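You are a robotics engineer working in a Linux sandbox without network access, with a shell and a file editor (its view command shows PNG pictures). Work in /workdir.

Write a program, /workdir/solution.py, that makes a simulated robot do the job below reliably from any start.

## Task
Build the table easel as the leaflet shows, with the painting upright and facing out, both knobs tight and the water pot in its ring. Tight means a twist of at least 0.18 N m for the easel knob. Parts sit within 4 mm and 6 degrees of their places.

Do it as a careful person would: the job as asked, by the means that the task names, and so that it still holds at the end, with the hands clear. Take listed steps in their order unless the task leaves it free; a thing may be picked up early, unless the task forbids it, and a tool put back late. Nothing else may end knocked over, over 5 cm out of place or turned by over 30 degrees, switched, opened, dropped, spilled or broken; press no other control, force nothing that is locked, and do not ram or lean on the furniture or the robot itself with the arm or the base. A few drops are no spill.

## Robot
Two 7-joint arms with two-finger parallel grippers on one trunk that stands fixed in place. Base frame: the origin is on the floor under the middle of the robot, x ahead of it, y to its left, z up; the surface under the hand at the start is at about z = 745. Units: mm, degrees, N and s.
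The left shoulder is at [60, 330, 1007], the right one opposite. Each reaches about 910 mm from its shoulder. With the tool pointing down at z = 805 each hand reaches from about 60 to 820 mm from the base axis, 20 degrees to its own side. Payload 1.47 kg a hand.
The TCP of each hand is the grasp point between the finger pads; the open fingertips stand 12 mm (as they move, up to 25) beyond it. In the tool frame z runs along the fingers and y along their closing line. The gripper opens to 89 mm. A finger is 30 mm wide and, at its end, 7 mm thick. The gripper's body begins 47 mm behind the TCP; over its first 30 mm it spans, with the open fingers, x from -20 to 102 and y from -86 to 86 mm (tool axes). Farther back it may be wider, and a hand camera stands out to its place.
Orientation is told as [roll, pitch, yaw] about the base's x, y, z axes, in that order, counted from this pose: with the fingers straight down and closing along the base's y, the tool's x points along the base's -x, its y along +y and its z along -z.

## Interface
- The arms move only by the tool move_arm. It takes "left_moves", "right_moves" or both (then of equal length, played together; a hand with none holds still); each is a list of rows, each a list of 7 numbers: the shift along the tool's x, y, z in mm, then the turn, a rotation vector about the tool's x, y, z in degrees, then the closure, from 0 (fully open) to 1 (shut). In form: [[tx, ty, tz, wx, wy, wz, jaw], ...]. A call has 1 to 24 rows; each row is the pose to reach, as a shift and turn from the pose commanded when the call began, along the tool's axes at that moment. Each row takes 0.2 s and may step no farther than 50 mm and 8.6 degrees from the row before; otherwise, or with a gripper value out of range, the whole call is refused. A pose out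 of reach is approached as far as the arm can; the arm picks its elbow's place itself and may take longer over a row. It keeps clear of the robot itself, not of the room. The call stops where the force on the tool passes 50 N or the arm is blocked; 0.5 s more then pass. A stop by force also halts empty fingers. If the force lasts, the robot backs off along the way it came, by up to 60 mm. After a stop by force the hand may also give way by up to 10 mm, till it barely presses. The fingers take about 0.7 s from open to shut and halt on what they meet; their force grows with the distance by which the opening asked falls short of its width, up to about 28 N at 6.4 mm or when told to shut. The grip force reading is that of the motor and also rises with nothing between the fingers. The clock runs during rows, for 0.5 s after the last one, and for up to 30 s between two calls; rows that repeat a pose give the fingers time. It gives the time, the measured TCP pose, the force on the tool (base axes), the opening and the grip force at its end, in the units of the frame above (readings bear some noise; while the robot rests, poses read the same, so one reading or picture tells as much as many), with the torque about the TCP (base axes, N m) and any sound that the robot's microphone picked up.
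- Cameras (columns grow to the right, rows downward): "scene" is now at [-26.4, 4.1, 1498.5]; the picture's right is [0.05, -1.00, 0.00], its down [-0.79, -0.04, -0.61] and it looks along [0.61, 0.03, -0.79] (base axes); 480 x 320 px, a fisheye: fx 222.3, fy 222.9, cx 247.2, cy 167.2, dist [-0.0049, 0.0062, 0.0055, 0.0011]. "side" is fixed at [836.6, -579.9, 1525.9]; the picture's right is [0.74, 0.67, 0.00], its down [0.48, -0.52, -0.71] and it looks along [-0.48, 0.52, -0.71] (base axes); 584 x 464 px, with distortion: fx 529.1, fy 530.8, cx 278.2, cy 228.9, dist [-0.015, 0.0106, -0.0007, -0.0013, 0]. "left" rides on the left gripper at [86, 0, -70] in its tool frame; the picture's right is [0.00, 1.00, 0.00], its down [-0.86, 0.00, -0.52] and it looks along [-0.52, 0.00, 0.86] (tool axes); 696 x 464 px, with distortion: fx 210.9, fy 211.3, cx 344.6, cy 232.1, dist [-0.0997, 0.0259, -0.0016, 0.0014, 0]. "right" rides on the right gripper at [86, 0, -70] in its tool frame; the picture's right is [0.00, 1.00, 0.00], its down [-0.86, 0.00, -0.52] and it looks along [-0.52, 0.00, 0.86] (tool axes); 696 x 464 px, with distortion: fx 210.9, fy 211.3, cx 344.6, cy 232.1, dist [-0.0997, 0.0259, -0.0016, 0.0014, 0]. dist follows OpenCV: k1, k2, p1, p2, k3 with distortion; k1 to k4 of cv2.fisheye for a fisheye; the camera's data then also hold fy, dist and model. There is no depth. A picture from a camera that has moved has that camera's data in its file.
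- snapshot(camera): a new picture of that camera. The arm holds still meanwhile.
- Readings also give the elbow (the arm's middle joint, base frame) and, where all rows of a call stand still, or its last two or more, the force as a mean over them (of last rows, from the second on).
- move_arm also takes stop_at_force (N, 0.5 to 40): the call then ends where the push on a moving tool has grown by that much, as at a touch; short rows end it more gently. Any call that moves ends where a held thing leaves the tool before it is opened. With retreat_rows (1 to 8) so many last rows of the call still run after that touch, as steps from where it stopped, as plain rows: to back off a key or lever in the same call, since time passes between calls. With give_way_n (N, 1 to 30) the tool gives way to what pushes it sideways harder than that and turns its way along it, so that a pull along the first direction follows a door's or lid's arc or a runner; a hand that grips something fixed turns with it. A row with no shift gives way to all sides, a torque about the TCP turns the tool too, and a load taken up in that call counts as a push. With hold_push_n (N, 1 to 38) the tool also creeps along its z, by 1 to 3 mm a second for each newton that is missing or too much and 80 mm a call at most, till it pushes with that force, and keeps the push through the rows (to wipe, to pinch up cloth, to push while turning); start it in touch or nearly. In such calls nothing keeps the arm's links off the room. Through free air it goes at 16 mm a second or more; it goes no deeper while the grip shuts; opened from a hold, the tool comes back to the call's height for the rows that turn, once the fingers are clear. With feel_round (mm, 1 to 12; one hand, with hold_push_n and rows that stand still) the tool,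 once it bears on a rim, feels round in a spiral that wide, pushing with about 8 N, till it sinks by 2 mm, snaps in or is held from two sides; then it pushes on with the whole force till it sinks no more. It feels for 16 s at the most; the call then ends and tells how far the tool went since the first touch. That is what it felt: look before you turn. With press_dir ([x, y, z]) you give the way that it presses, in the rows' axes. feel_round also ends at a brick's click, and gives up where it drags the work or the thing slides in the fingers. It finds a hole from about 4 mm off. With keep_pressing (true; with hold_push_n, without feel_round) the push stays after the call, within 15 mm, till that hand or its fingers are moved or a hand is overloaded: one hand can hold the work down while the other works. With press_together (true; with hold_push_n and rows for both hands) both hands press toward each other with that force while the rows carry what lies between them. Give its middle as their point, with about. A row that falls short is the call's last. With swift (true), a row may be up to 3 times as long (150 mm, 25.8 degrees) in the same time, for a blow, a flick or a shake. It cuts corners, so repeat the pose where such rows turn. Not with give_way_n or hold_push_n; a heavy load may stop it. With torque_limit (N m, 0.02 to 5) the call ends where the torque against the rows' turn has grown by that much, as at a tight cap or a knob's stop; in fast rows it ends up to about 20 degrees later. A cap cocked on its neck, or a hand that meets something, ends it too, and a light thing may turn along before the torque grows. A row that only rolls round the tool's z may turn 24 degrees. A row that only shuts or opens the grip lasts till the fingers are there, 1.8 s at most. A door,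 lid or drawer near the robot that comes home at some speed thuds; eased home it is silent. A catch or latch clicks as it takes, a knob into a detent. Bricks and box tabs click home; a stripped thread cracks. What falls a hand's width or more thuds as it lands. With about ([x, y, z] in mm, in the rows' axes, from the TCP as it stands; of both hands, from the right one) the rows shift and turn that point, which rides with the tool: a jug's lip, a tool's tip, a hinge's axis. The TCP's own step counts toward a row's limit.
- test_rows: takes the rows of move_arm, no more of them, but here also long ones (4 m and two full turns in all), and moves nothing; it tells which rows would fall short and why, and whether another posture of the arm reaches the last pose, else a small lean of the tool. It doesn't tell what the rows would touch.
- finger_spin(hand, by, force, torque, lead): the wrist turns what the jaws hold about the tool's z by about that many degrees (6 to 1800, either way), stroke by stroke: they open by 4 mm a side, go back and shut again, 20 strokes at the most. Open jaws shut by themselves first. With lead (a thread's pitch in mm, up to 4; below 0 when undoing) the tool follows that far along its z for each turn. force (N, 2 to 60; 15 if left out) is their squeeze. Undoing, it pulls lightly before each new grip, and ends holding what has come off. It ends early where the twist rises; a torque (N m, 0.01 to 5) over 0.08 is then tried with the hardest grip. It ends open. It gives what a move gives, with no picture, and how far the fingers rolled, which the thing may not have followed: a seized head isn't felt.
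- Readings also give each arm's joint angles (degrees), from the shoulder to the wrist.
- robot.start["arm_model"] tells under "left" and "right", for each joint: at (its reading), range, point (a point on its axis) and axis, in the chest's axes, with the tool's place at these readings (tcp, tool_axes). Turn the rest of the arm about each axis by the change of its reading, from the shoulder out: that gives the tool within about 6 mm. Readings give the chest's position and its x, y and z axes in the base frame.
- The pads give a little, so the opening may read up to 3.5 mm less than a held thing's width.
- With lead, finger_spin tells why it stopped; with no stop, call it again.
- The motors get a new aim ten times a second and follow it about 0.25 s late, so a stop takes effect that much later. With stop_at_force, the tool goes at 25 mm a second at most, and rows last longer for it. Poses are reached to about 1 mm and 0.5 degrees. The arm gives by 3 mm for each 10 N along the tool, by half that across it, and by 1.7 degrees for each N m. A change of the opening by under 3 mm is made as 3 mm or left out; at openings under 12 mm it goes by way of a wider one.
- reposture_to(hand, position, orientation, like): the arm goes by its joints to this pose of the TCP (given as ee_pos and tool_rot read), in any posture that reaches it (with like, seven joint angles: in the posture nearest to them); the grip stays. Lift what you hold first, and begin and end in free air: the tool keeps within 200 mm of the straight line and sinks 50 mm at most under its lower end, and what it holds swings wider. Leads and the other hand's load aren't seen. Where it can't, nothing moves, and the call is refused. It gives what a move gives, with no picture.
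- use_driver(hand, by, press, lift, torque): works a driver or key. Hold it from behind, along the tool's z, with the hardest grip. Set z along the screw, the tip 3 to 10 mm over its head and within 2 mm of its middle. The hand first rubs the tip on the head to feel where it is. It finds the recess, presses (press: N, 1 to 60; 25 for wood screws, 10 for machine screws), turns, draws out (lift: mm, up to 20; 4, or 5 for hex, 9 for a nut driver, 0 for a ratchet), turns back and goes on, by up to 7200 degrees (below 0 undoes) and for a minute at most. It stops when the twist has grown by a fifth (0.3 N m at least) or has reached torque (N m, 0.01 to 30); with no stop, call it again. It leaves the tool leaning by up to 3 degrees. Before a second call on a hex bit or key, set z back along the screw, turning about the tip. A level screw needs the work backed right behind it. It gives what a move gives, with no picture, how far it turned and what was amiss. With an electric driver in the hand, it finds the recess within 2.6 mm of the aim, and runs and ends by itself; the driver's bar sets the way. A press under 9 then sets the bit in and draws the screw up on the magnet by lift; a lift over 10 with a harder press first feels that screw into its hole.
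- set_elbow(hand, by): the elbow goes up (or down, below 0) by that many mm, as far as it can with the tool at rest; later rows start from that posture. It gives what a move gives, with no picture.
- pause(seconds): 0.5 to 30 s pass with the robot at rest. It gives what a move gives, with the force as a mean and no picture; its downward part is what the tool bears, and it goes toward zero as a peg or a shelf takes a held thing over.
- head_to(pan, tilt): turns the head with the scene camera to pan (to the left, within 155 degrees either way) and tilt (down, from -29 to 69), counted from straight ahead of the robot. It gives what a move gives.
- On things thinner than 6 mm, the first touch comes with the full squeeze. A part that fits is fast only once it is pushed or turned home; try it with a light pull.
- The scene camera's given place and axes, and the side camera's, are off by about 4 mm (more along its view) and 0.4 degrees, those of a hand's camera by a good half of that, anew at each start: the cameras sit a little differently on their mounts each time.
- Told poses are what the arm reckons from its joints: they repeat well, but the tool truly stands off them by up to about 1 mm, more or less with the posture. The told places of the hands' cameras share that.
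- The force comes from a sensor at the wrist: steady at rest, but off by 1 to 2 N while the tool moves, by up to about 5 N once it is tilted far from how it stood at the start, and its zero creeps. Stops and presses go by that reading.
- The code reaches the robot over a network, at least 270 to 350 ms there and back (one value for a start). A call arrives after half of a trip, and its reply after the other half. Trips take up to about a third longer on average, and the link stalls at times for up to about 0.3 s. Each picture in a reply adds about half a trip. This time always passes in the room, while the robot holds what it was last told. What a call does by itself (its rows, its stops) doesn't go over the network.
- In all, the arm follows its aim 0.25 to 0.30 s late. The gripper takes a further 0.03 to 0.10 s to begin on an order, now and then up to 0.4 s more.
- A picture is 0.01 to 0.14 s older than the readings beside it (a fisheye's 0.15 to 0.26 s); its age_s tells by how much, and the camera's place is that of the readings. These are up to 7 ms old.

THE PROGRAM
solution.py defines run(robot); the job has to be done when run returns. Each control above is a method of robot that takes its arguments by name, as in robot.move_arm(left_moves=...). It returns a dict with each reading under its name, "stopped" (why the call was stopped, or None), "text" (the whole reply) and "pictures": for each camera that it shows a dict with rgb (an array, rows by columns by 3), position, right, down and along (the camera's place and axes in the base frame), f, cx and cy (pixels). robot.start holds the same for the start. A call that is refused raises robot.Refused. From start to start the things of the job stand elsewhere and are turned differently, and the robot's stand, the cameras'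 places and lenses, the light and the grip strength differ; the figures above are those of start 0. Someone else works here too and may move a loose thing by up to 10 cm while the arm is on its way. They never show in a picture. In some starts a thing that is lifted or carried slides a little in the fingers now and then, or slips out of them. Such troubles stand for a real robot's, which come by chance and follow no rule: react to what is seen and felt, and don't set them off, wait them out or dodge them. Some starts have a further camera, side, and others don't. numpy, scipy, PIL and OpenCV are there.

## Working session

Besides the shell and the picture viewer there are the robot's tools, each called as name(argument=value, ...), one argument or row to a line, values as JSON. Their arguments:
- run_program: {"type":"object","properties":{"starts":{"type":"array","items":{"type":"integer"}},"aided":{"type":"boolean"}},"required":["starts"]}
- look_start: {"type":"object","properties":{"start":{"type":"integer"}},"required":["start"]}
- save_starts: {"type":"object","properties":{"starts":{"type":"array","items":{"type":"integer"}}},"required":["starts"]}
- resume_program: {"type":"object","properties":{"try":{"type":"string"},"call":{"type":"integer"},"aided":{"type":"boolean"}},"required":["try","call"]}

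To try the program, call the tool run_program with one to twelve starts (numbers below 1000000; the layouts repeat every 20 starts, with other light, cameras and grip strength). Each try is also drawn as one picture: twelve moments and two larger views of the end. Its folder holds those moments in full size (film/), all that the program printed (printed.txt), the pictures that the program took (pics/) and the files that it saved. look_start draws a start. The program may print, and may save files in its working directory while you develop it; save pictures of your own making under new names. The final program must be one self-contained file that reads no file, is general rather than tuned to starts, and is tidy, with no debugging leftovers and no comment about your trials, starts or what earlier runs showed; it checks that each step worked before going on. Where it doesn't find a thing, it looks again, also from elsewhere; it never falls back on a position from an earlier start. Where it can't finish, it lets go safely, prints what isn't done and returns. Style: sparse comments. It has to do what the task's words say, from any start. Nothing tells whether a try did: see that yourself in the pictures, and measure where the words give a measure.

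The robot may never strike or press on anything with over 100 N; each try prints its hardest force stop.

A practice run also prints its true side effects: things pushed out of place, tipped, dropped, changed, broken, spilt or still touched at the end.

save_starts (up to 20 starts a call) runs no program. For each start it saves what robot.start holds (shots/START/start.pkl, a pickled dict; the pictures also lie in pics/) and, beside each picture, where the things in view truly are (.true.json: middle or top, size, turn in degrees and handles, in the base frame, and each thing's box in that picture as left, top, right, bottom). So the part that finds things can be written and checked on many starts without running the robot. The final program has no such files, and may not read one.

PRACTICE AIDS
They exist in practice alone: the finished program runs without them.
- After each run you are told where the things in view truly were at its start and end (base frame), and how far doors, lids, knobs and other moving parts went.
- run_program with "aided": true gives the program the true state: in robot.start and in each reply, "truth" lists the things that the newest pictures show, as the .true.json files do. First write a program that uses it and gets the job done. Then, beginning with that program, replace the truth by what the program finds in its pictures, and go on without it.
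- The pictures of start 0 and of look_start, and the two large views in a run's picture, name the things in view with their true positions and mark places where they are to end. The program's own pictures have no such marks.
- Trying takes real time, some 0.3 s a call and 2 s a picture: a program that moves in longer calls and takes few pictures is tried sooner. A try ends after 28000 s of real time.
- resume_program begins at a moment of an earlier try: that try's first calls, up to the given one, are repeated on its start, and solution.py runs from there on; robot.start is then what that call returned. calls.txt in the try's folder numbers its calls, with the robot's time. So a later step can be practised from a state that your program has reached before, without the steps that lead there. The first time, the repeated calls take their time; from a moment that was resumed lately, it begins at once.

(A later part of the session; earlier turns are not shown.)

run_program(
  starts=[404,405,406,407,410,413,417,419],
)

```text
start 404: the program ran to its end; ended at 1074 s after 539 calls; force stops 0; side effects: none; picture: runs/051_start404/film.png
truly, at the start (base frame, mm): easel base middle [446.0, 12.0, 759.0], turned -105.0 degrees; easel upright middle [618.0, 368.0, 872.0], turned -88.0 degrees; riser block middle [534.0, 327.0, 764.0], turned 97.0 degrees; easel upright middle [620.0, 298.0, 872.0], turned -88.0 degrees; riser block middle [614.0, 249.0, 764.0], turned 82.0 degrees; canvas ledge middle [467.0, 293.0, 765.0], turned -88.0 degrees; flower painting middle [648.0, -252.0, 813.0], turned -89.0 degrees; clamp bar middle [559.0, -253.0, 773.0], turned -89.0 degrees; head rail middle [386.0, 290.0, 766.0], turned -88.0 degrees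; blue water pot middle [496.0, -191.0, 771.0], turned 93.0 degrees; easel knob middle [407.0, -272.0, 765.0], turned 137.0 degrees; easel knob middle [345.0, -312.0, 757.0], turned -103.0 degrees; easel fittings board middle [538.0, -253.0, 758.0], turned -89.0 degrees; easel parts board middle [505.0, 294.0, 761.0], turned -88.0 degrees
truly, at the end (base frame, mm): easel base middle [446.0, 12.0, 759.0], turned -106.0 degrees; easel upright middle [475.0, 61.0, 870.0], turned -17.0 degrees; riser block middle [474.0, 62.0, 784.0], turned 164.0 degrees; easel upright middle [445.0, -44.0, 870.0], turned 74.0 degrees; riser block middle [445.0, -44.0, 784.0], turned 74.0 degrees; canvas ledge middle [450.0, 11.0, 807.0], turned -106.0 degrees; flower painting middle [437.0, 14.0, 867.0], turned -106.0 degrees; clamp bar middle [447.0, 12.0, 937.0], turned -106.0 degrees; head rail middle [460.0, 9.0, 972.0], turned 75.0 degrees; blue water pot middle [387.0, 29.0, 769.0], turned -12.0 degrees; easel knob middle [445.0, -44.0, 989.0], turned 71.0 degrees; easel knob middle [475.0, 61.0, 989.0], turned 46.0 degrees
A knob is tightened with 0.25 N m.
A knob is tightened with 0.26 N m.
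The easel is built.

start 405: the program ran to its end; ended at 1533 s after 564 calls; force stops 0; side effects: none; picture: runs/051_start405/film.png
truly, at the start (base frame, mm): easel base middle [526.0, -74.0, 759.0], turned -96.0 degrees; easel upright middle [625.0, 240.0, 872.0], turned -90.0 degrees; riser block middle [599.0, 303.0, 761.0], turned -80.0 degrees; easel upright middle [625.0, 170.0, 872.0], turned -90.0 degrees; riser block middle [555.0, 150.0, 764.0], turned -90.0 degrees; canvas ledge middle [472.0, 170.0, 765.0], turned -90.0 degrees; flower painting middle [629.0, -305.0, 813.0], turned -90.0 degrees; clamp bar middle [540.0, -305.0, 773.0], turned -90.0 degrees; head rail middle [390.0, 170.0, 766.0], turned -90.0 degrees; blue water pot middle [475.0, -261.0, 771.0], turned 101.0 degrees; easel knob middle [336.0, -373.0, 757.0], turned 178.0 degrees; easel knob middle [560.0, -456.0, 757.0], turned -173.0 degrees; easel parts board middle [510.0, 170.0, 761.0], turned -90.0 degrees; easel fittings board middle [519.0, -306.0, 758.0], turned -90.0 degrees
truly, at the end (base frame, mm): easel base middle [526.0, -74.0, 759.0], turned -96.0 degrees; easel upright middle [546.0, -21.0, 870.0], turned -96.0 degrees; riser block middle [599.0, 303.0, 761.0], turned -80.0 degrees; easel upright middle [534.0, -130.0, 870.0], turned -6.0 degrees; riser block middle [534.0, -130.0, 784.0], turned -6.0 degrees; canvas ledge middle [472.0, 170.0, 765.0], turned -90.0 degrees; flower painting middle [629.0, -305.0, 813.0], turned -90.0 degrees; clamp bar middle [540.0, -305.0, 773.0], turned -90.0 degrees; head rail middle [390.0, 170.0, 766.0], turned -90.0 degrees; blue water pot middle [475.0, -261.0, 771.0], turned 101.0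 degrees; easel knob middle [336.0, -373.0, 757.0], turned 178.0 degrees; easel knob middle [560.0, -456.0, 757.0], turned -173.0 degrees
Held up: the riser is no longer where it was.
Held up: the riser is no longer where it was.
Held up: the riser is no longer where it was.
Held up: the riser is no longer where it was.
Held up: the riser is no longer where it was.
Held up: the riser is no longer where it was.
Held up: the riser is no longer where it was.
Held up: the riser is no longer where it was.
Held up: the riser is no longer where it was.
Held up: the riser is no longer where it was.
Held up: the riser is no longer where it was.
Held up: the riser is no longer where it was.
Held up: the riser is no longer where it was.
Held up: the riser is no longer where it was.
Held up: the riser is no longer where it was.
Held up: the riser is no longer where it was.
Held up: the riser is no longer where it was.
Held up: the riser is no longer where it was.
Stopped, as the riser is no longer where it was. Not in place: painting, ledge, clamp bar, head rail, water pot, riser, knob, knob.

start 406: the program ran to its end; ended at 1043 s after 505 calls; force stops 0; side effects: none; picture: runs/051_start406/film.png
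truly, at the start (base frame, mm): easel base middle [464.0, 4.0, 759.0], turned -88.0 degrees; easel upright middle [567.0, 297.0, 872.0], turned -93.0 degrees; riser block middle [550.0, 355.0, 762.0], turned 85.0 degrees; easel upright middle [564.0, 227.0, 872.0], turned -93.0 degrees; riser block middle [541.0, 154.0, 764.0], turned 118.0 degrees; canvas ledge middle [411.0, 235.0, 765.0], turned -93.0 degrees; flower painting middle [570.0, -260.0, 813.0], turned -90.0 degrees; clamp bar middle [471.0, -291.0, 773.0], turned -89.0 degrees; head rail middle [329.0, 239.0, 766.0], turned -93.0 degrees; blue water pot middle [370.0, -228.0, 771.0], turned 105.0 degrees; easel knob middle [297.0, -283.0, 759.0], turned -88.0 degrees; easel knob middle [445.0, -402.0, 757.0], turned -77.0 degrees; easel parts board middle [449.0, 233.0, 761.0], turned -93.0 degrees; easel fittings board middle [460.0, -260.0, 758.0], turned -90.0 degrees
truly, at the end (base frame, mm): easel base middle [464.0, 4.0, 759.0], turned -88.0 degrees; easel upright middle [476.0, 60.0, 870.0], turned -90.0 degrees; riser block middle [476.0, 60.0, 784.0], turned -88.0 degrees; easel upright middle [480.0, -50.0, 870.0], turned -89.0 degrees; riser block middle [479.0, -50.0, 784.0], turned 1.0 degrees; canvas ledge middle [468.0, 4.0, 807.0], turned -88.0 degrees; flower painting middle [455.0, 5.0, 867.0], turned -88.0 degrees; clamp bar middle [464.0, 4.0, 937.0], turned -88.0 degrees; head rail middle [478.0, 5.0, 972.0], turned 93.0 degrees; blue water pot middle [404.0, 2.0, 769.0], turned -23.0 degrees; easel knob middle [480.0, -50.0, 989.0], turned 4.0 degrees; easel knob middle [476.0, 59.0, 989.0], turned 109.0 degrees
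A knob is tightened with 0.27 N m.
A knob is tightened with 0.29 N m.
The easel is built.

start 407: the program ran to its end; ended at 974 s after 502 calls; force stops 0; side effects: none; picture: runs/051_start407/film.png
truly, at the start (base frame, mm): easel base middle [556.0, -26.0, 759.0], turned -77.0 degrees; easel upright middle [675.0, 290.0, 872.0], turned -90.0 degrees; riser block middle [676.0, 386.0, 756.0], turned 33.0 degrees; easel upright middle [675.0, 220.0, 872.0], turned -90.0 degrees; riser block middle [683.0, 162.0, 764.0], turned 33.0 degrees; canvas ledge middle [544.0, 295.0, 765.0], turned -90.0 degrees; flower painting middle [670.0, -260.0, 813.0], turned -90.0 degrees; clamp bar middle [581.0, -260.0, 773.0], turned -90.0 degrees; head rail middle [440.0, 220.0, 766.0], turned -90.0 degrees; blue water pot middle [448.0, -207.0, 771.0], turned -148.0 degrees; easel knob middle [516.0, -321.0, 765.0], turned -117.0 degrees; easel knob middle [494.0, -422.0, 757.0], turned 52.0 degrees; easel parts board middle [560.0, 220.0, 761.0], turned -90.0 degrees; easel fittings board middle [560.0, -260.0, 758.0], turned -90.0 degrees
truly, at the end (base frame, mm): easel base middle [555.0, -26.0, 759.0], turned -77.0 degrees; easel upright middle [557.0, 31.0, 870.0], turned -79.0 degrees; riser block middle [557.0, 31.0, 784.0], turned 13.0 degrees; easel upright middle [581.0, -76.0, 870.0], turned -78.0 degrees; riser block middle [581.0, -76.0, 784.0], turned 12.0 degrees; canvas ledge middle [559.0, -25.0, 807.0], turned -78.0 degrees; flower painting middle [547.0, -28.0, 867.0], turned -77.0 degrees; clamp bar middle [556.0, -25.0, 937.0], turned -77.0 degrees; head rail middle [569.0, -22.0, 972.0], turned 103.0 degrees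; blue water pot middle [495.0, -38.0, 769.0], turned 65.0 degrees; easel knob middle [581.0, -76.0, 989.0], turned -85.0 degrees; easel knob middle [557.0, 31.0, 989.0], turned 139.0 degrees
A knob is tightened with 0.28 N m.
A knob is tightened with 0.26 N m.
The easel is built.

start 410: the program ran to its end; ended at 1159 s after 568 calls; force stops 0; side effects: none; picture: runs/051_start410/film.png
truly, at the start (base frame, mm): easel base middle [428.0, 86.0, 759.0], turned 119.0 degrees; easel upright middle [532.0, 406.0, 872.0], turned -94.0 degrees; riser block middle [465.0, 474.0, 760.0], turned 83.0 degrees; easel upright middle [527.0, 336.0, 872.0], turned -94.0 degrees; riser block middle [512.0, 283.0, 764.0], turned -7.0 degrees; canvas ledge middle [374.0, 347.0, 765.0], turned -94.0 degrees; flower painting middle [520.0, -160.0, 813.0], turned -90.0 degrees; clamp bar middle [431.0, -160.0, 773.0], turned -90.0 degrees; head rail middle [292.0, 353.0, 766.0], turned -94.0 degrees; blue water pot middle [355.0, -137.0, 771.0], turned 48.0 degrees; easel knob middle [377.0, -309.0, 757.0], turned 68.0 degrees; easel knob middle [221.0, -243.0, 757.0], turned -89.0 degrees; easel fittings board middle [410.0, -160.0, 758.0], turned -90.0 degrees; easel parts board middle [412.0, 344.0, 761.0], turned -94.0 degrees; easel leaflet middle [736.0, 160.0, 878.0], turned -86.0 degrees; yellow t-shirt middle [555.0, -486.0, 773.0], its own corners (two of the hem, then the upper outer ends) [[492.0, -468.0, 747.0], [521.0, -555.0, 747.0], [551.0, -582.0, 746.0], [511.0, -404.0, 746.0]], the middle of its top edge [655.0, -507.0, 747.0], 20% lying open
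truly, at the end (base frame, mm): easel base middle [428.0, 86.0, 759.0], turned 118.0 degrees; easel upright middle [389.0, 128.0, 870.0], turned -61.0 degrees; riser block middle [389.0, 129.0, 784.0], turned -61.0 degrees; easel upright middle [442.0, 31.0, 870.0], turned -63.0 degrees; canvas ledge middle [425.0, 85.0, 807.0], turned 119.0 degrees; flower painting middle [436.0, 91.0, 867.0], turned 118.0 degrees; clamp bar middle [428.0, 86.0, 937.0], turned 118.0 degrees; head rail middle [415.0, 78.0, 972.0], turned 119.0 degrees; blue water pot middle [355.0, -137.0, 771.0], turned 48.0 degrees; easel knob middle [442.0, 31.0, 989.0], turned 79.0 degrees; easel knob middle [221.0, -243.0, 757.0], turned -89.0 degrees; easel parts board middle [412.0, 344.0, 761.0], turned -94.0 degrees; yellow t-shirt middle [555.0, -486.0, 773.0], its own corners (two of the hem, then the upper outer ends) [[492.0, -468.0, 747.0], [521.0, -555.0, 747.0], [551.0, -582.0, 746.0], [511.0, -404.0, 746.0]], the middle of its top edge [655.0, -507.0, 747.0], 20% lying open
A knob is tightened with 0.26 N m.
Held up: the right hand is held up on its way.
Held up: the right hand is held up on its way.
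Held up: the right hand is held up on its way.
Held up: the right hand is held up on its way.
Held up: the right hand is held up on its way.
Held up: the right hand is held up on its way.
Held up: the right hand is held up on its way.
Held up: the right hand is held up on its way.
Held up: the right hand is held up on its way.
Held up: the right hand is held up on its way.
Held up: the right hand is held up on its way.
Held up: the right hand is held up on its way.
Held up: the right hand is held up on its way.
Held up: the right hand is held up on its way.
Held up: the right hand is held up on its way.
Held up: the right hand is held up on its way.
Held up: the right hand is held up on its way.
Held up: the right hand is held up on its way.
Stopped, as the right hand is held up on its way. Not in place: water pot, knob.

start 413: the program ran to its end; ended at 1010 s after 513 calls; force stops 0; side effects: none; picture: runs/051_start413/film.png
truly, at the start (base frame, mm): easel base middle [494.0, 88.0, 759.0], turned -101.0 degrees; easel upright middle [544.0, 449.0, 872.0], turned -79.0 degrees; riser block middle [367.0, 480.0, 761.0], turned -150.0 degrees; easel upright middle [558.0, 381.0, 872.0], turned -79.0 degrees; riser block middle [518.0, 314.0, 764.0], turned 63.0 degrees; canvas ledge middle [408.0, 351.0, 765.0], turned -79.0 degrees; flower painting middle [560.0, -166.0, 813.0], turned -89.0 degrees; clamp bar middle [440.0, -256.0, 770.0], turned -127.0 degrees; head rail middle [328.0, 334.0, 766.0], turned -79.0 degrees; blue water pot middle [364.0, -101.0, 771.0], turned -89.0 degrees; easel knob middle [640.0, -187.0, 757.0], turned 43.0 degrees; easel knob middle [331.0, -258.0, 765.0], turned -75.0 degrees; easel fittings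 board middle [450.0, -169.0, 758.0], turned -89.0 degrees; easel parts board middle [446.0, 358.0, 761.0], turned -79.0 degrees; easel leaflet middle [780.0, 165.0, 878.0], turned -101.0 degrees
truly, at the end (base frame, mm): easel base middle [494.0, 88.0, 759.0], turned -102.0 degrees; easel upright middle [519.0, 139.0, 870.0], turned 77.0 degrees; riser block middle [519.0, 139.0, 784.0], turned 168.0 degrees; easel upright middle [497.0, 31.0, 870.0], turned -102.0 degrees; riser block middle [496.0, 31.0, 784.0], turned -12.0 degrees; canvas ledge middle [498.0, 87.0, 807.0], turned -102.0 degrees; flower painting middle [486.0, 89.0, 867.0], turned -101.0 degrees; clamp bar middle [495.0, 88.0, 937.0], turned -102.0 degrees; head rail middle [508.0, 85.0, 972.0], turned -101.0 degrees; blue water pot middle [435.0, 100.0, 769.0], turned -32.0 degrees; easel knob middle [497.0, 31.0, 989.0], turned -12.0 degrees; easel knob middle [519.0, 139.0, 989.0], turned 56.0 degrees; easel parts board middle [445.0, 358.0, 761.0], turned -79.0 degrees
A knob is tightened with 0.26 N m.
A knob is tightened with 0.30 N m.
The easel is built.

start 417: the program ran to its end; ended at 1183 s after 589 calls; force stops 0; side effects: none; picture: runs/051_start417/film.png
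truly, at the start (base frame, mm): easel base middle [488.0, -26.0, 759.0], turned 78.0 degrees; easel upright middle [564.0, 343.0, 872.0], turned -73.0 degrees; riser block middle [512.0, 285.0, 764.0], turned -74.0 degrees; easel upright middle [584.0, 276.0, 872.0], turned -73.0 degrees; riser block middle [587.0, 195.0, 764.0], turned -74.0 degrees; canvas ledge middle [435.0, 235.0, 765.0], turned 117.0 degrees; flower painting middle [570.0, -260.0, 813.0], turned -90.0 degrees; clamp bar middle [482.0, -302.0, 773.0], turned 76.0 degrees; head rail middle [359.0, 209.0, 766.0], turned -73.0 degrees; blue water pot middle [325.0, -223.0, 771.0], turned -67.0 degrees; easel knob middle [385.0, -425.0, 757.0], turned 89.0 degrees; easel knob middle [639.0, -308.0, 757.0], turned -13.0 degrees; easel parts board middle [474.0, 243.0, 761.0], turned -73.0 degrees; easel fittings board middle [460.0, -260.0, 758.0], turned -90.0 degrees; easel leaflet middle [781.0, 52.0, 878.0], turned -91.0 degrees
truly, at the end (base frame, mm): easel base middle [487.0, -26.0, 759.0], turned 78.0 degrees; easel upright middle [485.0, 31.0, 870.0], turned -103.0 degrees; riser block middle [485.0, 31.0, 784.0], turned -104.0 degrees; easel upright middle [461.0, -77.0, 870.0], turned -102.0 degrees; riser block middle [461.0, -76.0, 784.0], turned -103.0 degrees; canvas ledge middle [483.0, -25.0, 807.0], turned 78.0 degrees; flower painting middle [496.0, -29.0, 867.0], turned 78.0 degrees; clamp bar middle [486.0, -26.0, 937.0], turned 77.0 degrees; head rail middle [472.0, -23.0, 972.0], turned -102.0 degrees; blue water pot middle [547.0, -39.0, 769.0], turned -17.0 degrees; easel knob middle [485.0, 31.0, 989.0], turned -3.0 degrees; easel knob middle [461.0, -77.0, 989.0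], turned -91.0 degrees
Held up: the upright has slid in the fingers.
Held up: the head rail slipped out of the fingers.
A knob is tightened with 0.25 N m.
A knob is tightened with 0.24 N m.
The easel is built.

start 419: the program ran to its end; ended at 1010 s after 502 calls; force stops 0; side effects: none; picture: runs/051_start419/film.png
truly, at the start (base frame, mm): easel base middle [407.0, 51.0, 759.0], turned 89.0 degrees; easel upright middle [525.0, 340.0, 872.0], turned -90.0 degrees; riser block middle [516.0, 431.0, 756.0], turned 101.0 degrees; easel upright middle [525.0, 270.0, 872.0], turned -90.0 degrees; riser block middle [527.0, 194.0, 764.0], turned 86.0 degrees; canvas ledge middle [363.0, 367.0, 765.0], turned 104.0 degrees; flower painting middle [520.0, -210.0, 813.0], turned -90.0 degrees; clamp bar middle [426.0, -274.0, 772.0], turned -98.0 degrees; head rail middle [290.0, 270.0, 766.0], turned -90.0 degrees; blue water pot middle [305.0, -161.0, 771.0], turned -68.0 degrees; easel knob middle [274.0, -372.0, 757.0], turned -73.0 degrees; easel knob middle [581.0, -238.0, 757.0], turned -55.0 degrees; easel fittings board middle [410.0, -210.0, 758.0], turned -90.0 degrees; easel parts board middle [410.0, 270.0, 761.0], turned -90.0 degrees; easel leaflet middle [754.0, 91.0, 878.0], turned -83.0 degrees
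truly, at the end (base frame, mm): easel base middle [407.0, 52.0, 759.0], turned 89.0 degrees; easel upright middle [393.0, 107.0, 870.0], turned 88.0 degrees; riser block middle [394.0, 107.0, 784.0], turned 89.0 degrees; easel upright middle [392.0, -3.0, 870.0], turned -92.0 degrees; riser block middle [392.0, -3.0, 784.0], turned -1.0 degrees; canvas ledge middle [403.0, 51.0, 807.0], turned 89.0 degrees; flower painting middle [416.0, 51.0, 867.0], turned 89.0 degrees; clamp bar middle [406.0, 51.0, 937.0], turned 89.0 degrees; head rail middle [391.0, 51.0, 972.0], turned -91.0 degrees; blue water pot middle [468.0, 51.0, 769.0], turned -27.0 degrees; easel knob middle [393.0, 107.0, 989.0], turned -48.0 degrees; easel knob middle [391.0, -3.0, 989.0], turned -114.0 degrees; yellow t-shirt middle [555.0, -536.0, 773.0], its own corners (two of the hem, then the upper outer ends) [[492.0, -518.0, 747.0], [521.0, -605.0, 747.0], [551.0, -632.0, 746.0], [511.0, -454.0, 746.0]], the middle of its top edge [655.0, -557.0, 747.0], 20% lying open; easel parts board middle [410.0, 270.0, 761.0], turned -90.0 degrees
A knob is tightened with 0.29 N m.
A knob is tightened with 0.26 N m.
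The easel is built.
```

```bash
cd /workdir; ls runs/051_start405 runs/051_start410; cat runs/051_start405/printed.txt | tail -30; cat runs/051_start410/printed.txt | tail -30
```

```text
runs/051_start405:
calls.txt
film
film.png
pics
printed.txt
solution.py

runs/051_start410:
calls.txt
film
film.png
pics
printed.txt
solution.py
Held up: the riser is no longer where it was.
Held up: the riser is no longer where it was.
Held up: the riser is no longer where it was.
Held up: the riser is no longer where it was.
Held up: the riser is no longer where it was.
Held up: the riser is no longer where it was.
Held up: the riser is no longer where it was.
Held up: the riser is no longer where it was.
Held up: the riser is no longer where it was.
Held up: the riser is no longer where it was.
Held up: the riser is no longer where it was.
Held up: the riser is no longer where it was.
Held up: the riser is no longer where it was.
Held up: the riser is no longer where it was.
Held up: the riser is no longer where it was.
Held up: the riser is no longer where it was.
Held up: the riser is no longer where it was.
Held up: the riser is no longer where it was.
Stopped, as the riser is no longer where it was. Not in place: painting, ledge, clamp bar, head rail, water pot, riser, knob, knob.
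A knob is tightened with 0.26 N m.
Held up: the right hand is held up on its way.
Held up: the right hand is held up on its way.
Held up: the right hand is held up on its way.
Held up: the right hand is held up on its way.
Held up: the right hand is held up on its way.
Held up: the right hand is held up on its way.
Held up: the right hand is held up on its way.
Held up: the right hand is held up on its way.
Held up: the right hand is held up on its way.
Held up: the right hand is held up on its way.
Held up: the right hand is held up on its way.
Held up: the right hand is held up on its way.
Held up: the right hand is held up on its way.
Held up: the right hand is held up on its way.
Held up: the right hand is held up on its way.
Held up: the right hand is held up on its way.
Held up: the right hand is held up on its way.
Held up: the right hand is held up on its way.
Stopped, as the right hand is held up on its way. Not in place: water pot, knob.
```

```bash
cd /workdir; wc -l dev/src/*.py; cat dev/src/g_bench.py
```

```text
   129 dev/src/a_geometry.py
   156 dev/src/b_shapes.py
   199 dev/src/c_views.py
   106 dev/src/d_parts.py
   282 dev/src/e_search.py
   230 dev/src/f_arm.py
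   308 dev/src/g_bench.py
   252 dev/src/h_handling.py
   298 dev/src/i_steps.py
  1960 total


# ---------------------------------------------------------------- the table and the ways across it

KIT = {BASE: 1, UPRIGHT: 2, PAINTING: 1, LEDGE: 1, CLAMP: 1, RAIL: 1, POT: 1, RISER: 2, KNOB: 2}
LEAST_MERIT = {"painting": 0.16, "water pot": 0.26, "upright": 0.33, "easel": 0.36, "head rail": 0.38}
AREA, OVERHEAD, STUD_TIP = ((150, -620), (860, 580)), TABLE + 300, 243.5
STATIONS = {"left": ((390, 330), (520, 370), (580, 60), (320, 110)),
            "right": ((300, -340), (600, -350), (540, -130), (360, -70))}
UNSEEN = Obstacle([box(190, 1100, -900, 900, 0, 265)])


class Bench:
    """What is known of the things on the table: parts of the kit, boards, and fixtures to keep clear of."""

    def __init__(self, robot):
        self.arms = [Arm(robot, hand) for hand in HANDS]
        self.first_views = [arm.look(robot.start) for arm in self.arms]
        self.parts, self.boards, self.fixtures = [], [], [Thing(UNSEEN, shift(z=TABLE))]
        self.spots, self.refuted = [], []
        self.station_shifts, self.chance, self.wary_drives = itertools.cycle((0, 45, -45)), np.random.default_rng(0), 0

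    def loose(self, kind):
        return [part for part in self.parts if part.kind is kind and part.seat is None]

    def built_in(self, *kinds):
        return [part for part in self.parts if part.seat is not None and part.kind in (kinds or KIT)]

    def standing(self, *besides):
        return [part for part in self.parts if part not in besides and all(part is not arm.load for arm in self.arms)]

    @property
    def base(self):
        if not self.loose(BASE):
            raise Mishap("the base is not to be seen")
        return self.loose(BASE)[0]

    def move_base(self, pose):
        self.base.pose = pose
        for part in self.built_in():
            part.pose = pose @ part.seat

    def gaps(self, arm, poses, balls, ignored=None):
        """For each pose, how far each ball of the hand and forearm is from anything else; and the balls' radii."""
        links = arm.posture(poses)[0]
        centres = np.concatenate([balls[:, :3] @ poses[:, :3, :3].mT + poses[:, None, :3, 3], links], 1).reshape(-1, 3)
        sizes = np.r_[balls[:, 3], np.full(links.shape[1], 55.0)]
        radii = np.tile(sizes, len(poses))
        gaps = np.minimum(centres[:, 2] - radii - TABLE - 18 * (radii > 20), 50)
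        idle = self.arms[arm is self.arms[0]]
        others = [Thing(IDLE_HAND, idle.aside), Thing(SHOULDER, shift(*idle.shoulder))]
        for thing in self.standing(ignored) + self.boards + self.fixtures + others:
            local = apply(inverse(thing.pose), centres)
            near = gap_to(thing.kind.bounds[None], local) - radii < gaps
            gaps[near] = np.minimum(gaps[near], gap_to(thing.kind.hull, local[near]) - radii[near])
        return gaps.reshape(len(poses), -1), sizes

    def awkwardness(self, arm, poses, balls, ignored=None):
        """For each pose, 0 where it is easy, a few where it is tight, and over 100 where it can't be taken."""
        listed = np.reshape(poses, (-1, 4, 4))
        limits, (gaps, radii) = arm.posture(listed)[2], self.gaps(arm, listed, balls, ignored)
        tight = ramp(gaps, 2 + 0.8 * radii, -2).max(1)
        cost = (2 * (limits ** 2).sum(1) + 5 * tight ** 2 + 8 * ramp(gaps.min(1), 1, -2)
                + 100 * (np.maximum(limits.max(1), tight) >= 1))
        return cost.reshape(np.shape(poses)[:-2])

    @staticmethod
    def cover(arm):
        if arm.load:
            return np.r_[hand_balls(arm.read("width")), load_balls(arm.load.kind, arm.hold)]
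        return hand_balls(arm.opening)

    def routes(self, arm, goal):
        """Ways to the goal, short and low ones first. The hand turns the way that its last joint allows."""
        def counts(way):
            legs = np.diff(way, axis=0)
            return np.ceil(np.maximum(length(legs[:, :3]) / 35, length(legs[:, 3:]) / 6.5) - 0.01).astype(int)

        def effort(way):
            if arm.load:
                return counts(way) @ ((way[1:, 2] + way[:-1, 2]) / 2 - TABLE) ** 2
            return length(np.diff(way[:, :3], axis=0)).sum()

        start, end = (np.r_[pose[:3, 3], lean_and_yaw(pose)] for pose in (arm.aim, goal))
        spin = arm.roll - arm.posture(goal[None])[1][0] + arm.bearing(end[:3]) - arm.bearing(start[:3])
        end[6] = start[6] + spin + wrap(end[6] - start[6] - spin)
        straight, low = np.array([start, start, (start + end) / 2, end, end]), max(start[2], end[2])
        heights = [low] + [z for z in TABLE + np.arange(120, 420, 35) if z > low + 10]
        plain, detours = [straight], np.r_[circle(90, 0, 6), circle(190, 0, 6)]
        for z, detour in itertools.product(heights, [np.zeros(3), *detours]):
            plain.append(straight.copy())
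            plain[-1][1:4, 2] = z
            plain[-1][2, :3] += detour
        for detour, share in itertools.product(detours, (0.4, 1) if arm.load and end[2] > start[2] + 60 else ()):
            plain.append(np.array([start, start, end, end, end]))
            plain[-1][3, :3] += detour
            plain[-1][2, :3] = start[:3] + share * (plain[-1][3] - start)[:3] * [1, 1, 0]
        winding = np.tile(straight, (400, 1, 1))
        winding[:, 1:4, :2] += self.chance.normal(0, [[45], [130], [45]], (400, 3, 2)) * np.linspace([[0.8]], 3, 400)
        winding[:, 1:4, 2] += self.chance.uniform(0, [200, 280, 200], (400, 3))
        winding[:, 1:4, 3:6] *= self.chance.uniform(-0.5, 1, (400, 3, 1))
        for way in sorted(plain, key=effort) + list(winding):
            rows = [row for a, b, count in zip(way, way[1:], counts(way)) for row in np.linspace(a, b, count + 1)[1:]]
            yield np.array([placed(turn(row[3:6]) @ turn(EZ, row[6]) @ DOWN, row[:3]) for row in rows[:-1] + [end]])

    def route(self, arm, goal):
        balls, best, best_margin = self.cover(arm), None, -99
        ends = np.array([arm.aim, goal])
        at_ends = np.maximum(self.gaps(arm, ends, balls)[0].min(1), 0)
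        for poses in self.routes(arm, goal):
            if arm.posture(poses)[2][:, :2].max() < 1:
                checked = np.r_[poses, [blend(arm.aim, poses[0], 0.5), blend([arm.aim, *poses][-2], goal, 0.5)]]
                gaps = self.gaps(arm, checked, balls)[0].min(1)
                wanted = (at_ends - 2 + 0.15 * length(checked[:, None, :3, 3] - ends[:, :3, 3])).min(1)
                margin = (gaps - np.minimum(wanted, 18)).min()
                if margin >= 0:
                    return poses
                if margin > best_margin and (gaps > np.minimum(wanted, 4)).all():
                    best, best_margin = poses, margin
        if best is None:
            self.sidestep(arm)
            raise Mishap(f"there is no free way for the {arm.hand} hand")
        return best

    def sidestep(self, arm):
        """Feels its way to an easier pose nearby."""
        steps = self.chance.normal([0, 0, 30], [40, 40, 15], (12, 3))
        ways = np.array([[shift(*share * step) @ arm.aim for share in (0.4, 0.7, 1)] for step in steps])
        arm.go(ways[self.awkwardness(arm, ways, self.cover(arm)).sum(1).argmin(), -1], step=5, stop_at_force=4)

    def drive(self, arm, goal):
        """Takes the hand to the goal. For a while after a bump it goes slowly and by feel."""
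        for last in (False, False, True):
            self.wary_drives -= 1
            stopped = arm.play(self.route(arm, goal), **{"stop_at_force": 6} if self.wary_drives > 0 else {})
            if not stopped:
                break
            if length(arm.read("wrist_force")) > 9 or "force" in str(arm.reply["stopped"]):
                self.wary_drives = 6
                arm.go(raised(arm.aim, 40), step=5, stop_at_force=8)
                self.sidestep(arm)
                view = arm.look()
                if self.built_in():
                    self.check_base([view])
                raise Mishap(f"the {arm.hand} hand met something on its way")
            self.sidestep(arm)
            if last:
                raise Mishap(f"the {arm.hand} hand is held up on its way")
        astray = distance(arm.aim, arm.pose) > 1.5 or angle_between(arm.aim, arm.pose) > 0.8
        arm.aim = blend(arm.aim, arm.pose, 1 if astray else 0.25)

    def park(self, arm):
        if distance(arm.aim, arm.aside) > 10:
            self.drive(arm, arm.aside)
            arm.unwind()

    def travel(self, arm, goal):
        self.park(self.arms[arm is self.arms[0]])
        for _ in range(2):
            if arm.wound_up:
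                self.park(arm)
            self.drive(arm, goal)
            if not arm.wound_up:
                break

    def look_from(self, arm, poses, count):
        """Views from the first of the poses that can be taken, if need be from higher up. Shut fingers open there."""
        choices = np.array([[raised(pose, height) for height in (0, 30, 70, 120, 170)] for pose in poses])
        balls = self.cover(arm) if arm.load else np.r_[self.cover(arm), hand_balls(OPEN)] + [0, 0, 0, 10]
        costs = self.awkwardness(arm, choices, balls) + (1.2 if arm.load else 0.4) * np.arange(5)
        views = []
        for i in np.argsort(np.maximum(costs.min(1), 2), kind="stable")[:count]:
            if costs[i].min() < 100:
                self.travel(arm, choices[i, costs[i].argmin()])
                if not arm.opening and not arm.load:
                    arm.grip(OPEN)
                views.append(arm.look())
        return views or [arm.look()]

    def overview(self):
        """Views of the whole table, each time from other places."""
        views, offset = [], next(self.station_shifts)
        for arm in self.arms:
            stations = [tool_pose([x - offset, y + arm.side * offset, OVERHEAD], 180) for x, y in STATIONS[arm.hand]]
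            views += self.look_from(arm, stations, len(stations))
        return views

    def take_stock(self, chart, kinds, fallen=False):
        """Finds what is missing of these kinds. What a close look has refuted counts for less."""
        for kind in kinds:
            self.parts = [part for part in self.parts if part.merit or part not in self.loose(kind)]
            missing = KIT[kind] - sum(part.kind is kind for part in self.parts)
            refuted = [thing for thing in self.refuted if thing.kind is kind]
            found = chart.find(kind, missing + len(refuted), self.parts, fallen) if missing else []
            self.parts += sorted(found, key=lambda thing: -thing.merit * (1.5 + has_room(thing, refuted)))[:missing]

    def find_tall_parts(self, chart):
        """Starts the stock afresh with the base, the uprights in their holder and the painting in its slot."""
        self.parts = self.loose(BASE)
        self.take_stock(chart, [BASE])
        for rack in chart.find(RACK, 1, self.parts):
            self.parts += [Thing(UPRIGHT, rack.pose @ shift(*place), rack.merit) for place in IN_RACK]
            self.parts.append(Thing(HOLDER, rack.pose))
        self.take_stock(chart, (UPRIGHT, PAINTING))
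        self.parts += [Thing(SLOT, painting.pose) for painting in self.loose(PAINTING)]

    def survey(self):
        for arm in self.arms:
            self.park(arm)
        views = self.overview()
        self.parts = []
        self.find_tall_parts(Chart(views, *AREA))
        self.fixtures = find_leaflet(self.first_views + views)
        for arm in reversed(self.arms):
            self.calibrate(arm)
        chart = Chart(views, *AREA)
        self.boards = [Thing(BOARD, flat([*board.middle[:2], TABLE], yaw_of(board.pose)))
                       for board in chart.find(BOARD, 2, [])]
        self.find_tall_parts(chart)
        self.take_stock(chart, KIT)
        self.fixtures += chart.cloth()
        self.spots = [spot for spot in chart.bare_spots()
                      if all(gap_to(BOARD.hull, apply(inverse(board.pose), [spot])) > 45 for board in self.boards)]
        self.spots += [apply(board.pose, [x, y, 8])
                       for board in self.boards for x in range(-80, 81, 40) for y in (-62, 62)]
        return True

    def calibrate(self, arm):
        """Finds how the camera sits on its mount, from views of the base all round."""
        base, stations = self.base, []
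        for roll, pitch in ((0, -12), (120, 0), (55, 18), (-55, 18), (-120, 0)):
            yaw = arm.bearing(base.middle) + 180 + roll
            stations.append(tool_pose(base.middle, yaw, pitch) @ shift(0, 0, -150))
        views = self.look_from(arm, stations, len(stations))
        marks = lattice([BASE.bounds], 80)

        def misses(change, seen):
            found = [apply(view.told @ twist(change[:6]) @ pose, marks) for view, pose in zip(views, seen)]
            expected = apply(base.pose @ twist(change[6:]), marks)
            return np.r_[np.ravel(found - expected) / 0.5, change[:6] / slack(2.5, 0.3)]

        for _ in range(2):
            seen = [inverse(view.pose) @ fit(BASE, base.pose, [view]) for view in views]
            change = least_squares(misses, np.zeros(12), loss="soft_l1", x_scale="jac", args=(seen,)).x
            arm.mount[0], pose = twist(change[:6]), base.pose @ twist(change[6:])
            base.pose = flat(pose[:3, 3], yaw_of(pose))

    def locate(self, arm, thing, yaw):
        """Looks closely for the thing round about its last place. Gives the views."""
        above = [tool_pose(thing.middle + 165 * EZ, way) for way in (yaw, arm.bearing(thing.middle) + 180)]
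        offsets = (0, 50), (-30, -50), (60, 0), (-70, 0), (50, 90), (50, -90), (-70, 90), (-70, -90)
        offsets = apply(turn(EZ, 50 * max(thing.tries - 1, 0)), np.c_[offsets, np.zeros(8)])
        views = self.look_from(arm, [pose @ shift(*offset) for pose in above for offset in offsets], 2 + thing.fallen)
        if thing.kind is KNOB:
            views += self.look_from(arm, [pose @ shift(-70, y) for pose in above for y in (0, -30, 30)], 1)
        self.trace(thing, views, self.standing(thing))
        return views

    def trace(self, thing, views, known):
        """Finds the thing in these views, at its last place or near it."""
        kind, middle = thing.kind, thing.middle
        best, least, reach = polish(thing, views, outlines(known)), LEAST_MERIT.get(kind.name, 0.44), 150 + kind.radius
        best.merit *= has_room(best, [other for other in known if other.kind is kind])
        for fallen, enough in ((False, 1 if kind.fold == ROUND else SURE), (True, least + 0.05 + 0.2 * thing.fallen)):
            if best.merit < enough:
                chart = Chart(views, middle[:2] - reach, middle[:2] + reach)
                chart.top[:] = 1
                found = [polish(other, views, outlines(known)) for other in chart.find(kind, 1, known, fallen)]
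                best = max([best] + [other for other in found if has_room(other, known)], key=lambda other: other.merit)
        thing.merit = best.merit * (best.merit > least)
        if not thing.merit:
            self.refuted.append(Thing(kind, thing.pose))
            raise Mishap(f"the {kind.name} is no longer where it was")
        thing.pose = best.pose

    def trace_base(self, views):
        """Finds the base again, with all that is built on it. If it seems to have turned round, it stays in doubt."""
        base, easel = self.base, Thing(assembly(self.built_in()), self.base.pose)
        base.merit, self.wary_drives = 0, 6
        self.trace(easel, views, self.standing(base, *self.built_in()))
        base.merit = easel.merit * (angle_between(easel.pose, base.pose) < 90)
        self.move_base(easel.pose)

    def check_base(self, views):
        """Brings the base's pose up to date. Tells whether it still stood where it was."""
        base, others = self.base, outlines(self.standing(self.base))
        pose = fit(BASE, base.pose, views, slack([5, 5, 2], [0.05, 0.05, 3]), others=others)
        share, shown = agreement(BASE, pose, views, others)
        last_share, last_shown = agreement(BASE, pose, views[-1:], others)
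        stayed = (share > 0.3 or shown < 20) and (last_share > 0.25 or last_shown < 30)
        if stayed:
            self.move_base(blend(base.pose, raised(pose, (base.pose - pose)[2, 3]), ramp(shown, 30, 120)))
        else:
            self.trace_base(views)
        return stayed

    def check_studs(self, views):
        """The uprights have play in their sockets: finds how they lean."""
        for upright in self.built_in(UPRIGHT):
            foot, others = upright.seat[:3, 3], outlines(self.standing(upright))
            offsets = sorted(lattice([square(0, 0, 13, 0, 0)], 0.52), key=length)
            if agreement(STUD, upright.pose, views, others)[1] < 20:
                continue
            pose = sweep(STUD, [self.base.pose @ shift(*foot + offset) for offset in offsets], views, others)
            pose = fit(STUD, pose, views, slack([1, 1, 0.3], [0.01, 0.01, 2]), (1.5, 1.5), others)
            tip = apply(inverse(self.base.pose) @ pose, [0, 0, 237.5])
            upright.seat = placed(aligning(EZ, unit(tip - foot)), foot)
        self.move_base(self.base.pose)
```

```bash
cd /workdir; cat dev/src/f_arm.py
```

```text
# ---------------------------------------------------------------- the arms

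OPEN, UPPER_ARM, FOREARM, WRIST_OFFSET, HAND_LENGTH = 88.8, 297.7, 351.2, 76.0, 247.0
ALONG_FOREARM = np.array([(0, -45), (0, 45), (0.2, -40), (0.2, 40), (0.4, 0), (0.6, 0)])
EASY_POSTURE = [-30, -40, -10, 135, -5, 85, -30]
SLIDING = slack([3, 0.3, 3], [0.3, 2, 0.3])
IDLE_HAND = Obstacle([box(-60, 120, -80, 80, -300, 25)])
SHOULDER = Obstacle([box(-100, 100, -70, 70, -260, 110), box(-70, 70, -100, 100, -260, 110)])


class Mishap(Exception):
    """A step went wrong and may be tried again."""


class Defeat(Exception):
    """A step can't be done."""


def reach_of_tips(width):
    return np.sqrt(55 ** 2 - (width / 2 - 8.9) ** 2) - 30


def hand_shape(width):
    """What the hand hides from its camera."""
    tip, half = reach_of_tips(width), width / 2
    return Obstacle([box(-16, 16, s * half, s * (half + 14), tip - 40, tip) for s in SIDES]
                    + [box(-14, 14, s * 0.85 * half, s * (half + 46), -70, tip - 38) for s in SIDES]
                    + [box(-20, 32, -54, 54, -150, -42)])


def hand_balls(width):
    """Balls (x, y, z, radius) that cover the gripper, its camera and the wrist."""
    tip, half = reach_of_tips(width), width / 2
    side = np.array([(x, half + 3.5, tip - 3.5, 3.5) for x in (-12, -4, 4, 12)]
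                    + [(x, half + 6.5, tip - z, 7) for x in (-8.5, 0, 8.5) for z in (14, 24, 34)]
                    + [(0, half + 11, tip - 46, 15), (0, half + 26, tip - 61, 17), (5, 29, -70, 27), (0, 18, -110, 38)])
    return np.r_[side, side * [1, -1, 1, 1], [(5, 0, -70, 27), (-39, 0, -91, 24), (92, 0, -79, 26), (60, 0, -105, 22),
                                              (0, 0, -150, 45), (0, 0, -195, 55), (0, 0, -250, 58)]]


def load_balls(kind, hold):
    cells = apply(hold, lattice([kind.bounds], 16))
    return np.c_[cells, np.full(len(cells), 9.0)]


class Arm:
    """aim is the commanded pose, load the thing in the fingers and hold its pose in the tool's axes."""

    def __init__(self, robot, hand):
        self.robot, self.hand, self.reply = robot, hand, robot.start
        model = robot.start["arm_model"][hand]
        self.shoulder = robot.start["chest position"] + np.array(model["point"][0]) @ robot.start["chest axes"]
        self.side, self.sense = np.sign(self.shoulder[1]), np.sign(np.dot(model["axis"][6], model["tool_axes"][2]))
        self.mount, self.aim, self.opening = [np.eye(4)], self.pose, OPEN
        self.aside = tool_pose([250, self.side * 530, TABLE + 315], 180)
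        self.load = self.hold = self.sighting = self.clearness = None

    def read(self, name):
        return np.array(self.reply[f"{self.hand}_{name}"], float)

    @property
    def pose(self):
        roll, pitch, yaw = self.read("tool_rot")
        return flat(self.read("ee_pos"), yaw) @ turn(EY, pitch) @ turn(EX, roll) @ DOWN

    @property
    def roll(self):
        return self.sense * self.read("joint angles")[6]

    @property
    def wound_up(self):
        """Whether the elbow has swung so far that the first joint is near its end."""
        return abs(self.read("joint angles")[0]) > 140

    def bearing(self, point):
        return heading(point - self.shoulder)

    def posture(self, poses):
        """With the elbow up: points in wrist and forearm, the last joint's roll, and how near the limits are."""
        x, z = poses[:, :3, 0], poses[:, :3, 2]
        flange = poses[:, :3, 3] - HAND_LENGTH * z - self.shoulder
        forearm = unit(flange * [1, 1, 0])
        for _ in range(4):
            out = across(forearm, z)
            wrist = flange - WRIST_OFFSET * out
            span, line = length(wrist), unit(wrist)
            up = across(EZ, line)
            dip = np.arccos(np.clip((FOREARM ** 2 + span ** 2 - UPPER_ARM ** 2) / (2 * FOREARM * span), -1, 1))[:, None]
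            forearm = np.cos(dip + 0.22) * line - np.sin(dip + 0.22) * up
        to_elbow = FOREARM * (np.sin(dip) * up - np.cos(dip) * line)
        links = (self.shoulder + wrist)[:, None] + ALONG_FOREARM @ np.stack([to_elbow, unit(np.cross(forearm, z))], 1)
        roll = np.degrees(np.arctan2(dot(np.cross(out, x), z), dot(out, x)))
        limits = np.c_[ramp(span, 585, 644), ramp(span, 230, 100), ramp(dot(forearm, z), 0.85, 0.99),
                       ramp(dot(across(z, forearm), across(up, forearm)), -0.4, 0.3), ramp(np.abs(roll), 110, 160)]
        return links, roll, limits

    def call(self, control, **arguments):
        try:
            self.reply = control(**arguments)
        except self.robot.Refused as refusal:
            raise Mishap(f"a move of the {self.hand} arm was refused") from refusal

    def unwind(self):
        """In free air: turns the shoulder back if it has swung round, and raises the elbow."""
        with contextlib.suppress(Mishap):
            if abs(self.read("joint angles")[2]) > 90 and not self.load:
                self.call(self.robot.reposture_to, hand=self.hand, position=self.read("ee_pos").tolist(),
                          orientation=self.read("tool_rot").tolist(), like=EASY_POSTURE)
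                self.aim = self.pose
        with contextlib.suppress(Mishap):
            if abs(self.read("joint angles")[2]) > 20:
                self.call(self.robot.set_elbow, hand=self.hand, by=300)

    def play(self, poses, **limits):
        """Runs through the poses, a row each. Tells whether it was stopped on the way."""
        for first in range(0, len(poses), 24):
            start, batch = self.aim, poses[first:first + 24]
            steps = [inverse(start) @ pose for pose in batch]
            rows = np.array([[*step[:3, 3], *turn_vector(step), 1 - self.opening / OPEN] for step in steps])
            self.call(self.robot.move_arm, **{self.hand + "_moves": rows.tolist()}, **limits)
            self.aim, stopped = batch[-1], self.reply["stopped"]
            if stopped and "row's line" in stopped:
                way = (self.aim - start)[:3, 3]
                self.aim = blend(start, self.aim, (self.pose - start)[:3, 3] @ way / (way @ way + 1e-6))
            if distance(self.aim, self.pose) > 6 or angle_between(self.aim, self.pose) > 4:
                self.aim, stopped = self.pose, True
            elif stopped and "row's line" not in stopped:
                self.aim = self.pose
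            if self.load:
                self.check_grip()
            if stopped:
                return True
        return False

    def check_grip(self):
        """An upright that slides down in the fingers may be caught by its stud."""
        if "left the tool" in str(self.reply["stopped"]):
            self.call(self.robot.pause, seconds=0.5)
        load, width = self.load, self.read("width")
        if width < 3:
            self.load, pose = None, self.pose @ self.hold
            load.pose, load.fallen = raised(pose, TABLE + 8 - load.kind.lowest(pose)), True
            raise Mishap(f"the {load.kind.name} slipped out of the fingers")
        drop = 221 - apply(inverse(self.hold), reach_of_tips(width) * EZ)[2]
        if load.kind is UPRIGHT and width < 12 and drop > 20:
            self.hold, self.sighting = self.hold @ shift(z=-drop), self.sighting @ shift(z=-drop)
            raise Mishap("the upright has slid in the fingers")

    def go(self, *goals, step=40.0, **limits):
        poses = [self.aim]
        for goal in goals:
            start = poses[-1]
            count = int(max(distance(start, goal) / step, angle_between(start, goal) / 8)) + 1
            poses += [blend(start, goal, (i + 1) / count) for i in range(count)]
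        return self.play(poses[1:], **limits)

    def put(self, *goals, **limits):
        """Takes the load through these poses."""
        return self.go(*[goal @ inverse(self.hold) for goal in goals], **limits)

    def feel(self, goal, force=2.5, step=2.0):
        """Takes the load toward the goal till it touches. Tells how far above the goal it ends."""
        self.put(goal, step=step, stop_at_force=force)
        return (self.pose @ self.hold - goal)[2, 3]

    def spin(self, by, step, sink=0.0, **limits):
        """Sinks along the tool's z, then rolls round it."""
        start = self.aim @ shift(z=sink)
        return self.play([start @ turn(EZ, angle) for angle in np.linspace(0, by, int(abs(by) / step) + 2)], **limits)

    def grip(self, opening):
        if opening and self.load:
            self.load.pose, self.load = self.pose @ self.hold, None
        self.opening = min(opening, OPEN)
        self.play([self.aim])

    def let_go(self, opening, *retreat):
        self.grip(opening)
        self.go(*retreat, step=20)

    def take(self, thing, hold, others):
        """Notes where the thing shows in the fingers before it is lifted. Tells how clearly it shows as meant."""
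        def share(pose):
            return agreement(kind, pose, [view], others)[0]

        kind, view = thing.kind, self.look()
        others = others + [view.blockers.pop()[:2]]
        pose = fit(kind, self.pose @ hold, [view], SLIDING, (5, 3, 1.5), others)
        self.load, self.hold, self.sighting = thing, hold, inverse(view.pose) @ pose
        self.clearness = share(pose)
        # A long part that has been shifted along its length still matches with its long edges.
        if kind in (LEDGE, CLAMP, RAIL):
            aside = max((pose @ shift(side * x) for side in SIDES for x in range(8, 80, 2)), key=share)
            if share(fit(kind, aside, [view], SLIDING, (5, 3, 1.5), others)) > 1.22 * self.clearness:
                return 0
        return self.clearness

    def look(self, reply=None):
        view = View((reply or self.robot.snapshot(camera=self.hand))["pictures"][self.hand], self.mount)
        hand = hand_shape(self.read("width")), self.pose
        if self.load:
            self.follow_load(view, [hand])
            view.blockers.append((self.load.kind, self.load.pose, 2.5))
        view.blockers.append((*hand, 2.5))
        return view

    def follow_load(self, view, hand):
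        """If the load no longer shows where it did when it was taken, finds how it has slid in the fingers."""
        kind, before, tool = self.load.kind, view.pose @ self.sighting, self.pose

        def share(pose):
            return agreement(kind, pose, [view], hand)[0]

        def slide(drop, pivot):
            return about(tool[:3, 3], turn(tool[:3, 1], pivot)) @ shift(z=-drop)

        near, far = (0.82, (0, 6, 12), (0,), 1, 0.8), (0.5, range(0, 60, 7), (0, -6, 6, -12, 12, -20, 20), 2, 0.6)
        for doubt, drops, pivots, freedom, enough in (near, far):
            if share(before) < doubt * self.clearness:
                starts = [fit(kind, slide(drop, pivot) @ before, [view], 1.7 * SLIDING, (12, 7), hand)
                          for drop in drops for pivot in pivots]
                slid = best_fit(kind, [before] + starts, [view], hand, freedom * SLIDING).pose
                if share(slid) > max(enough * self.clearness, share(before) + 0.1):
                    drop = (apply(before, kind.middle) - apply(slid, kind.middle))[2]
                    change = slide(drop, 0) if kind.radius < SMALL else slid @ inverse(before)
                    self.hold, self.sighting = inverse(tool) @ change @ tool @ self.hold, inverse(view.pose) @ slid
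                    break
        self.load.pose = tool @ self.hold
```

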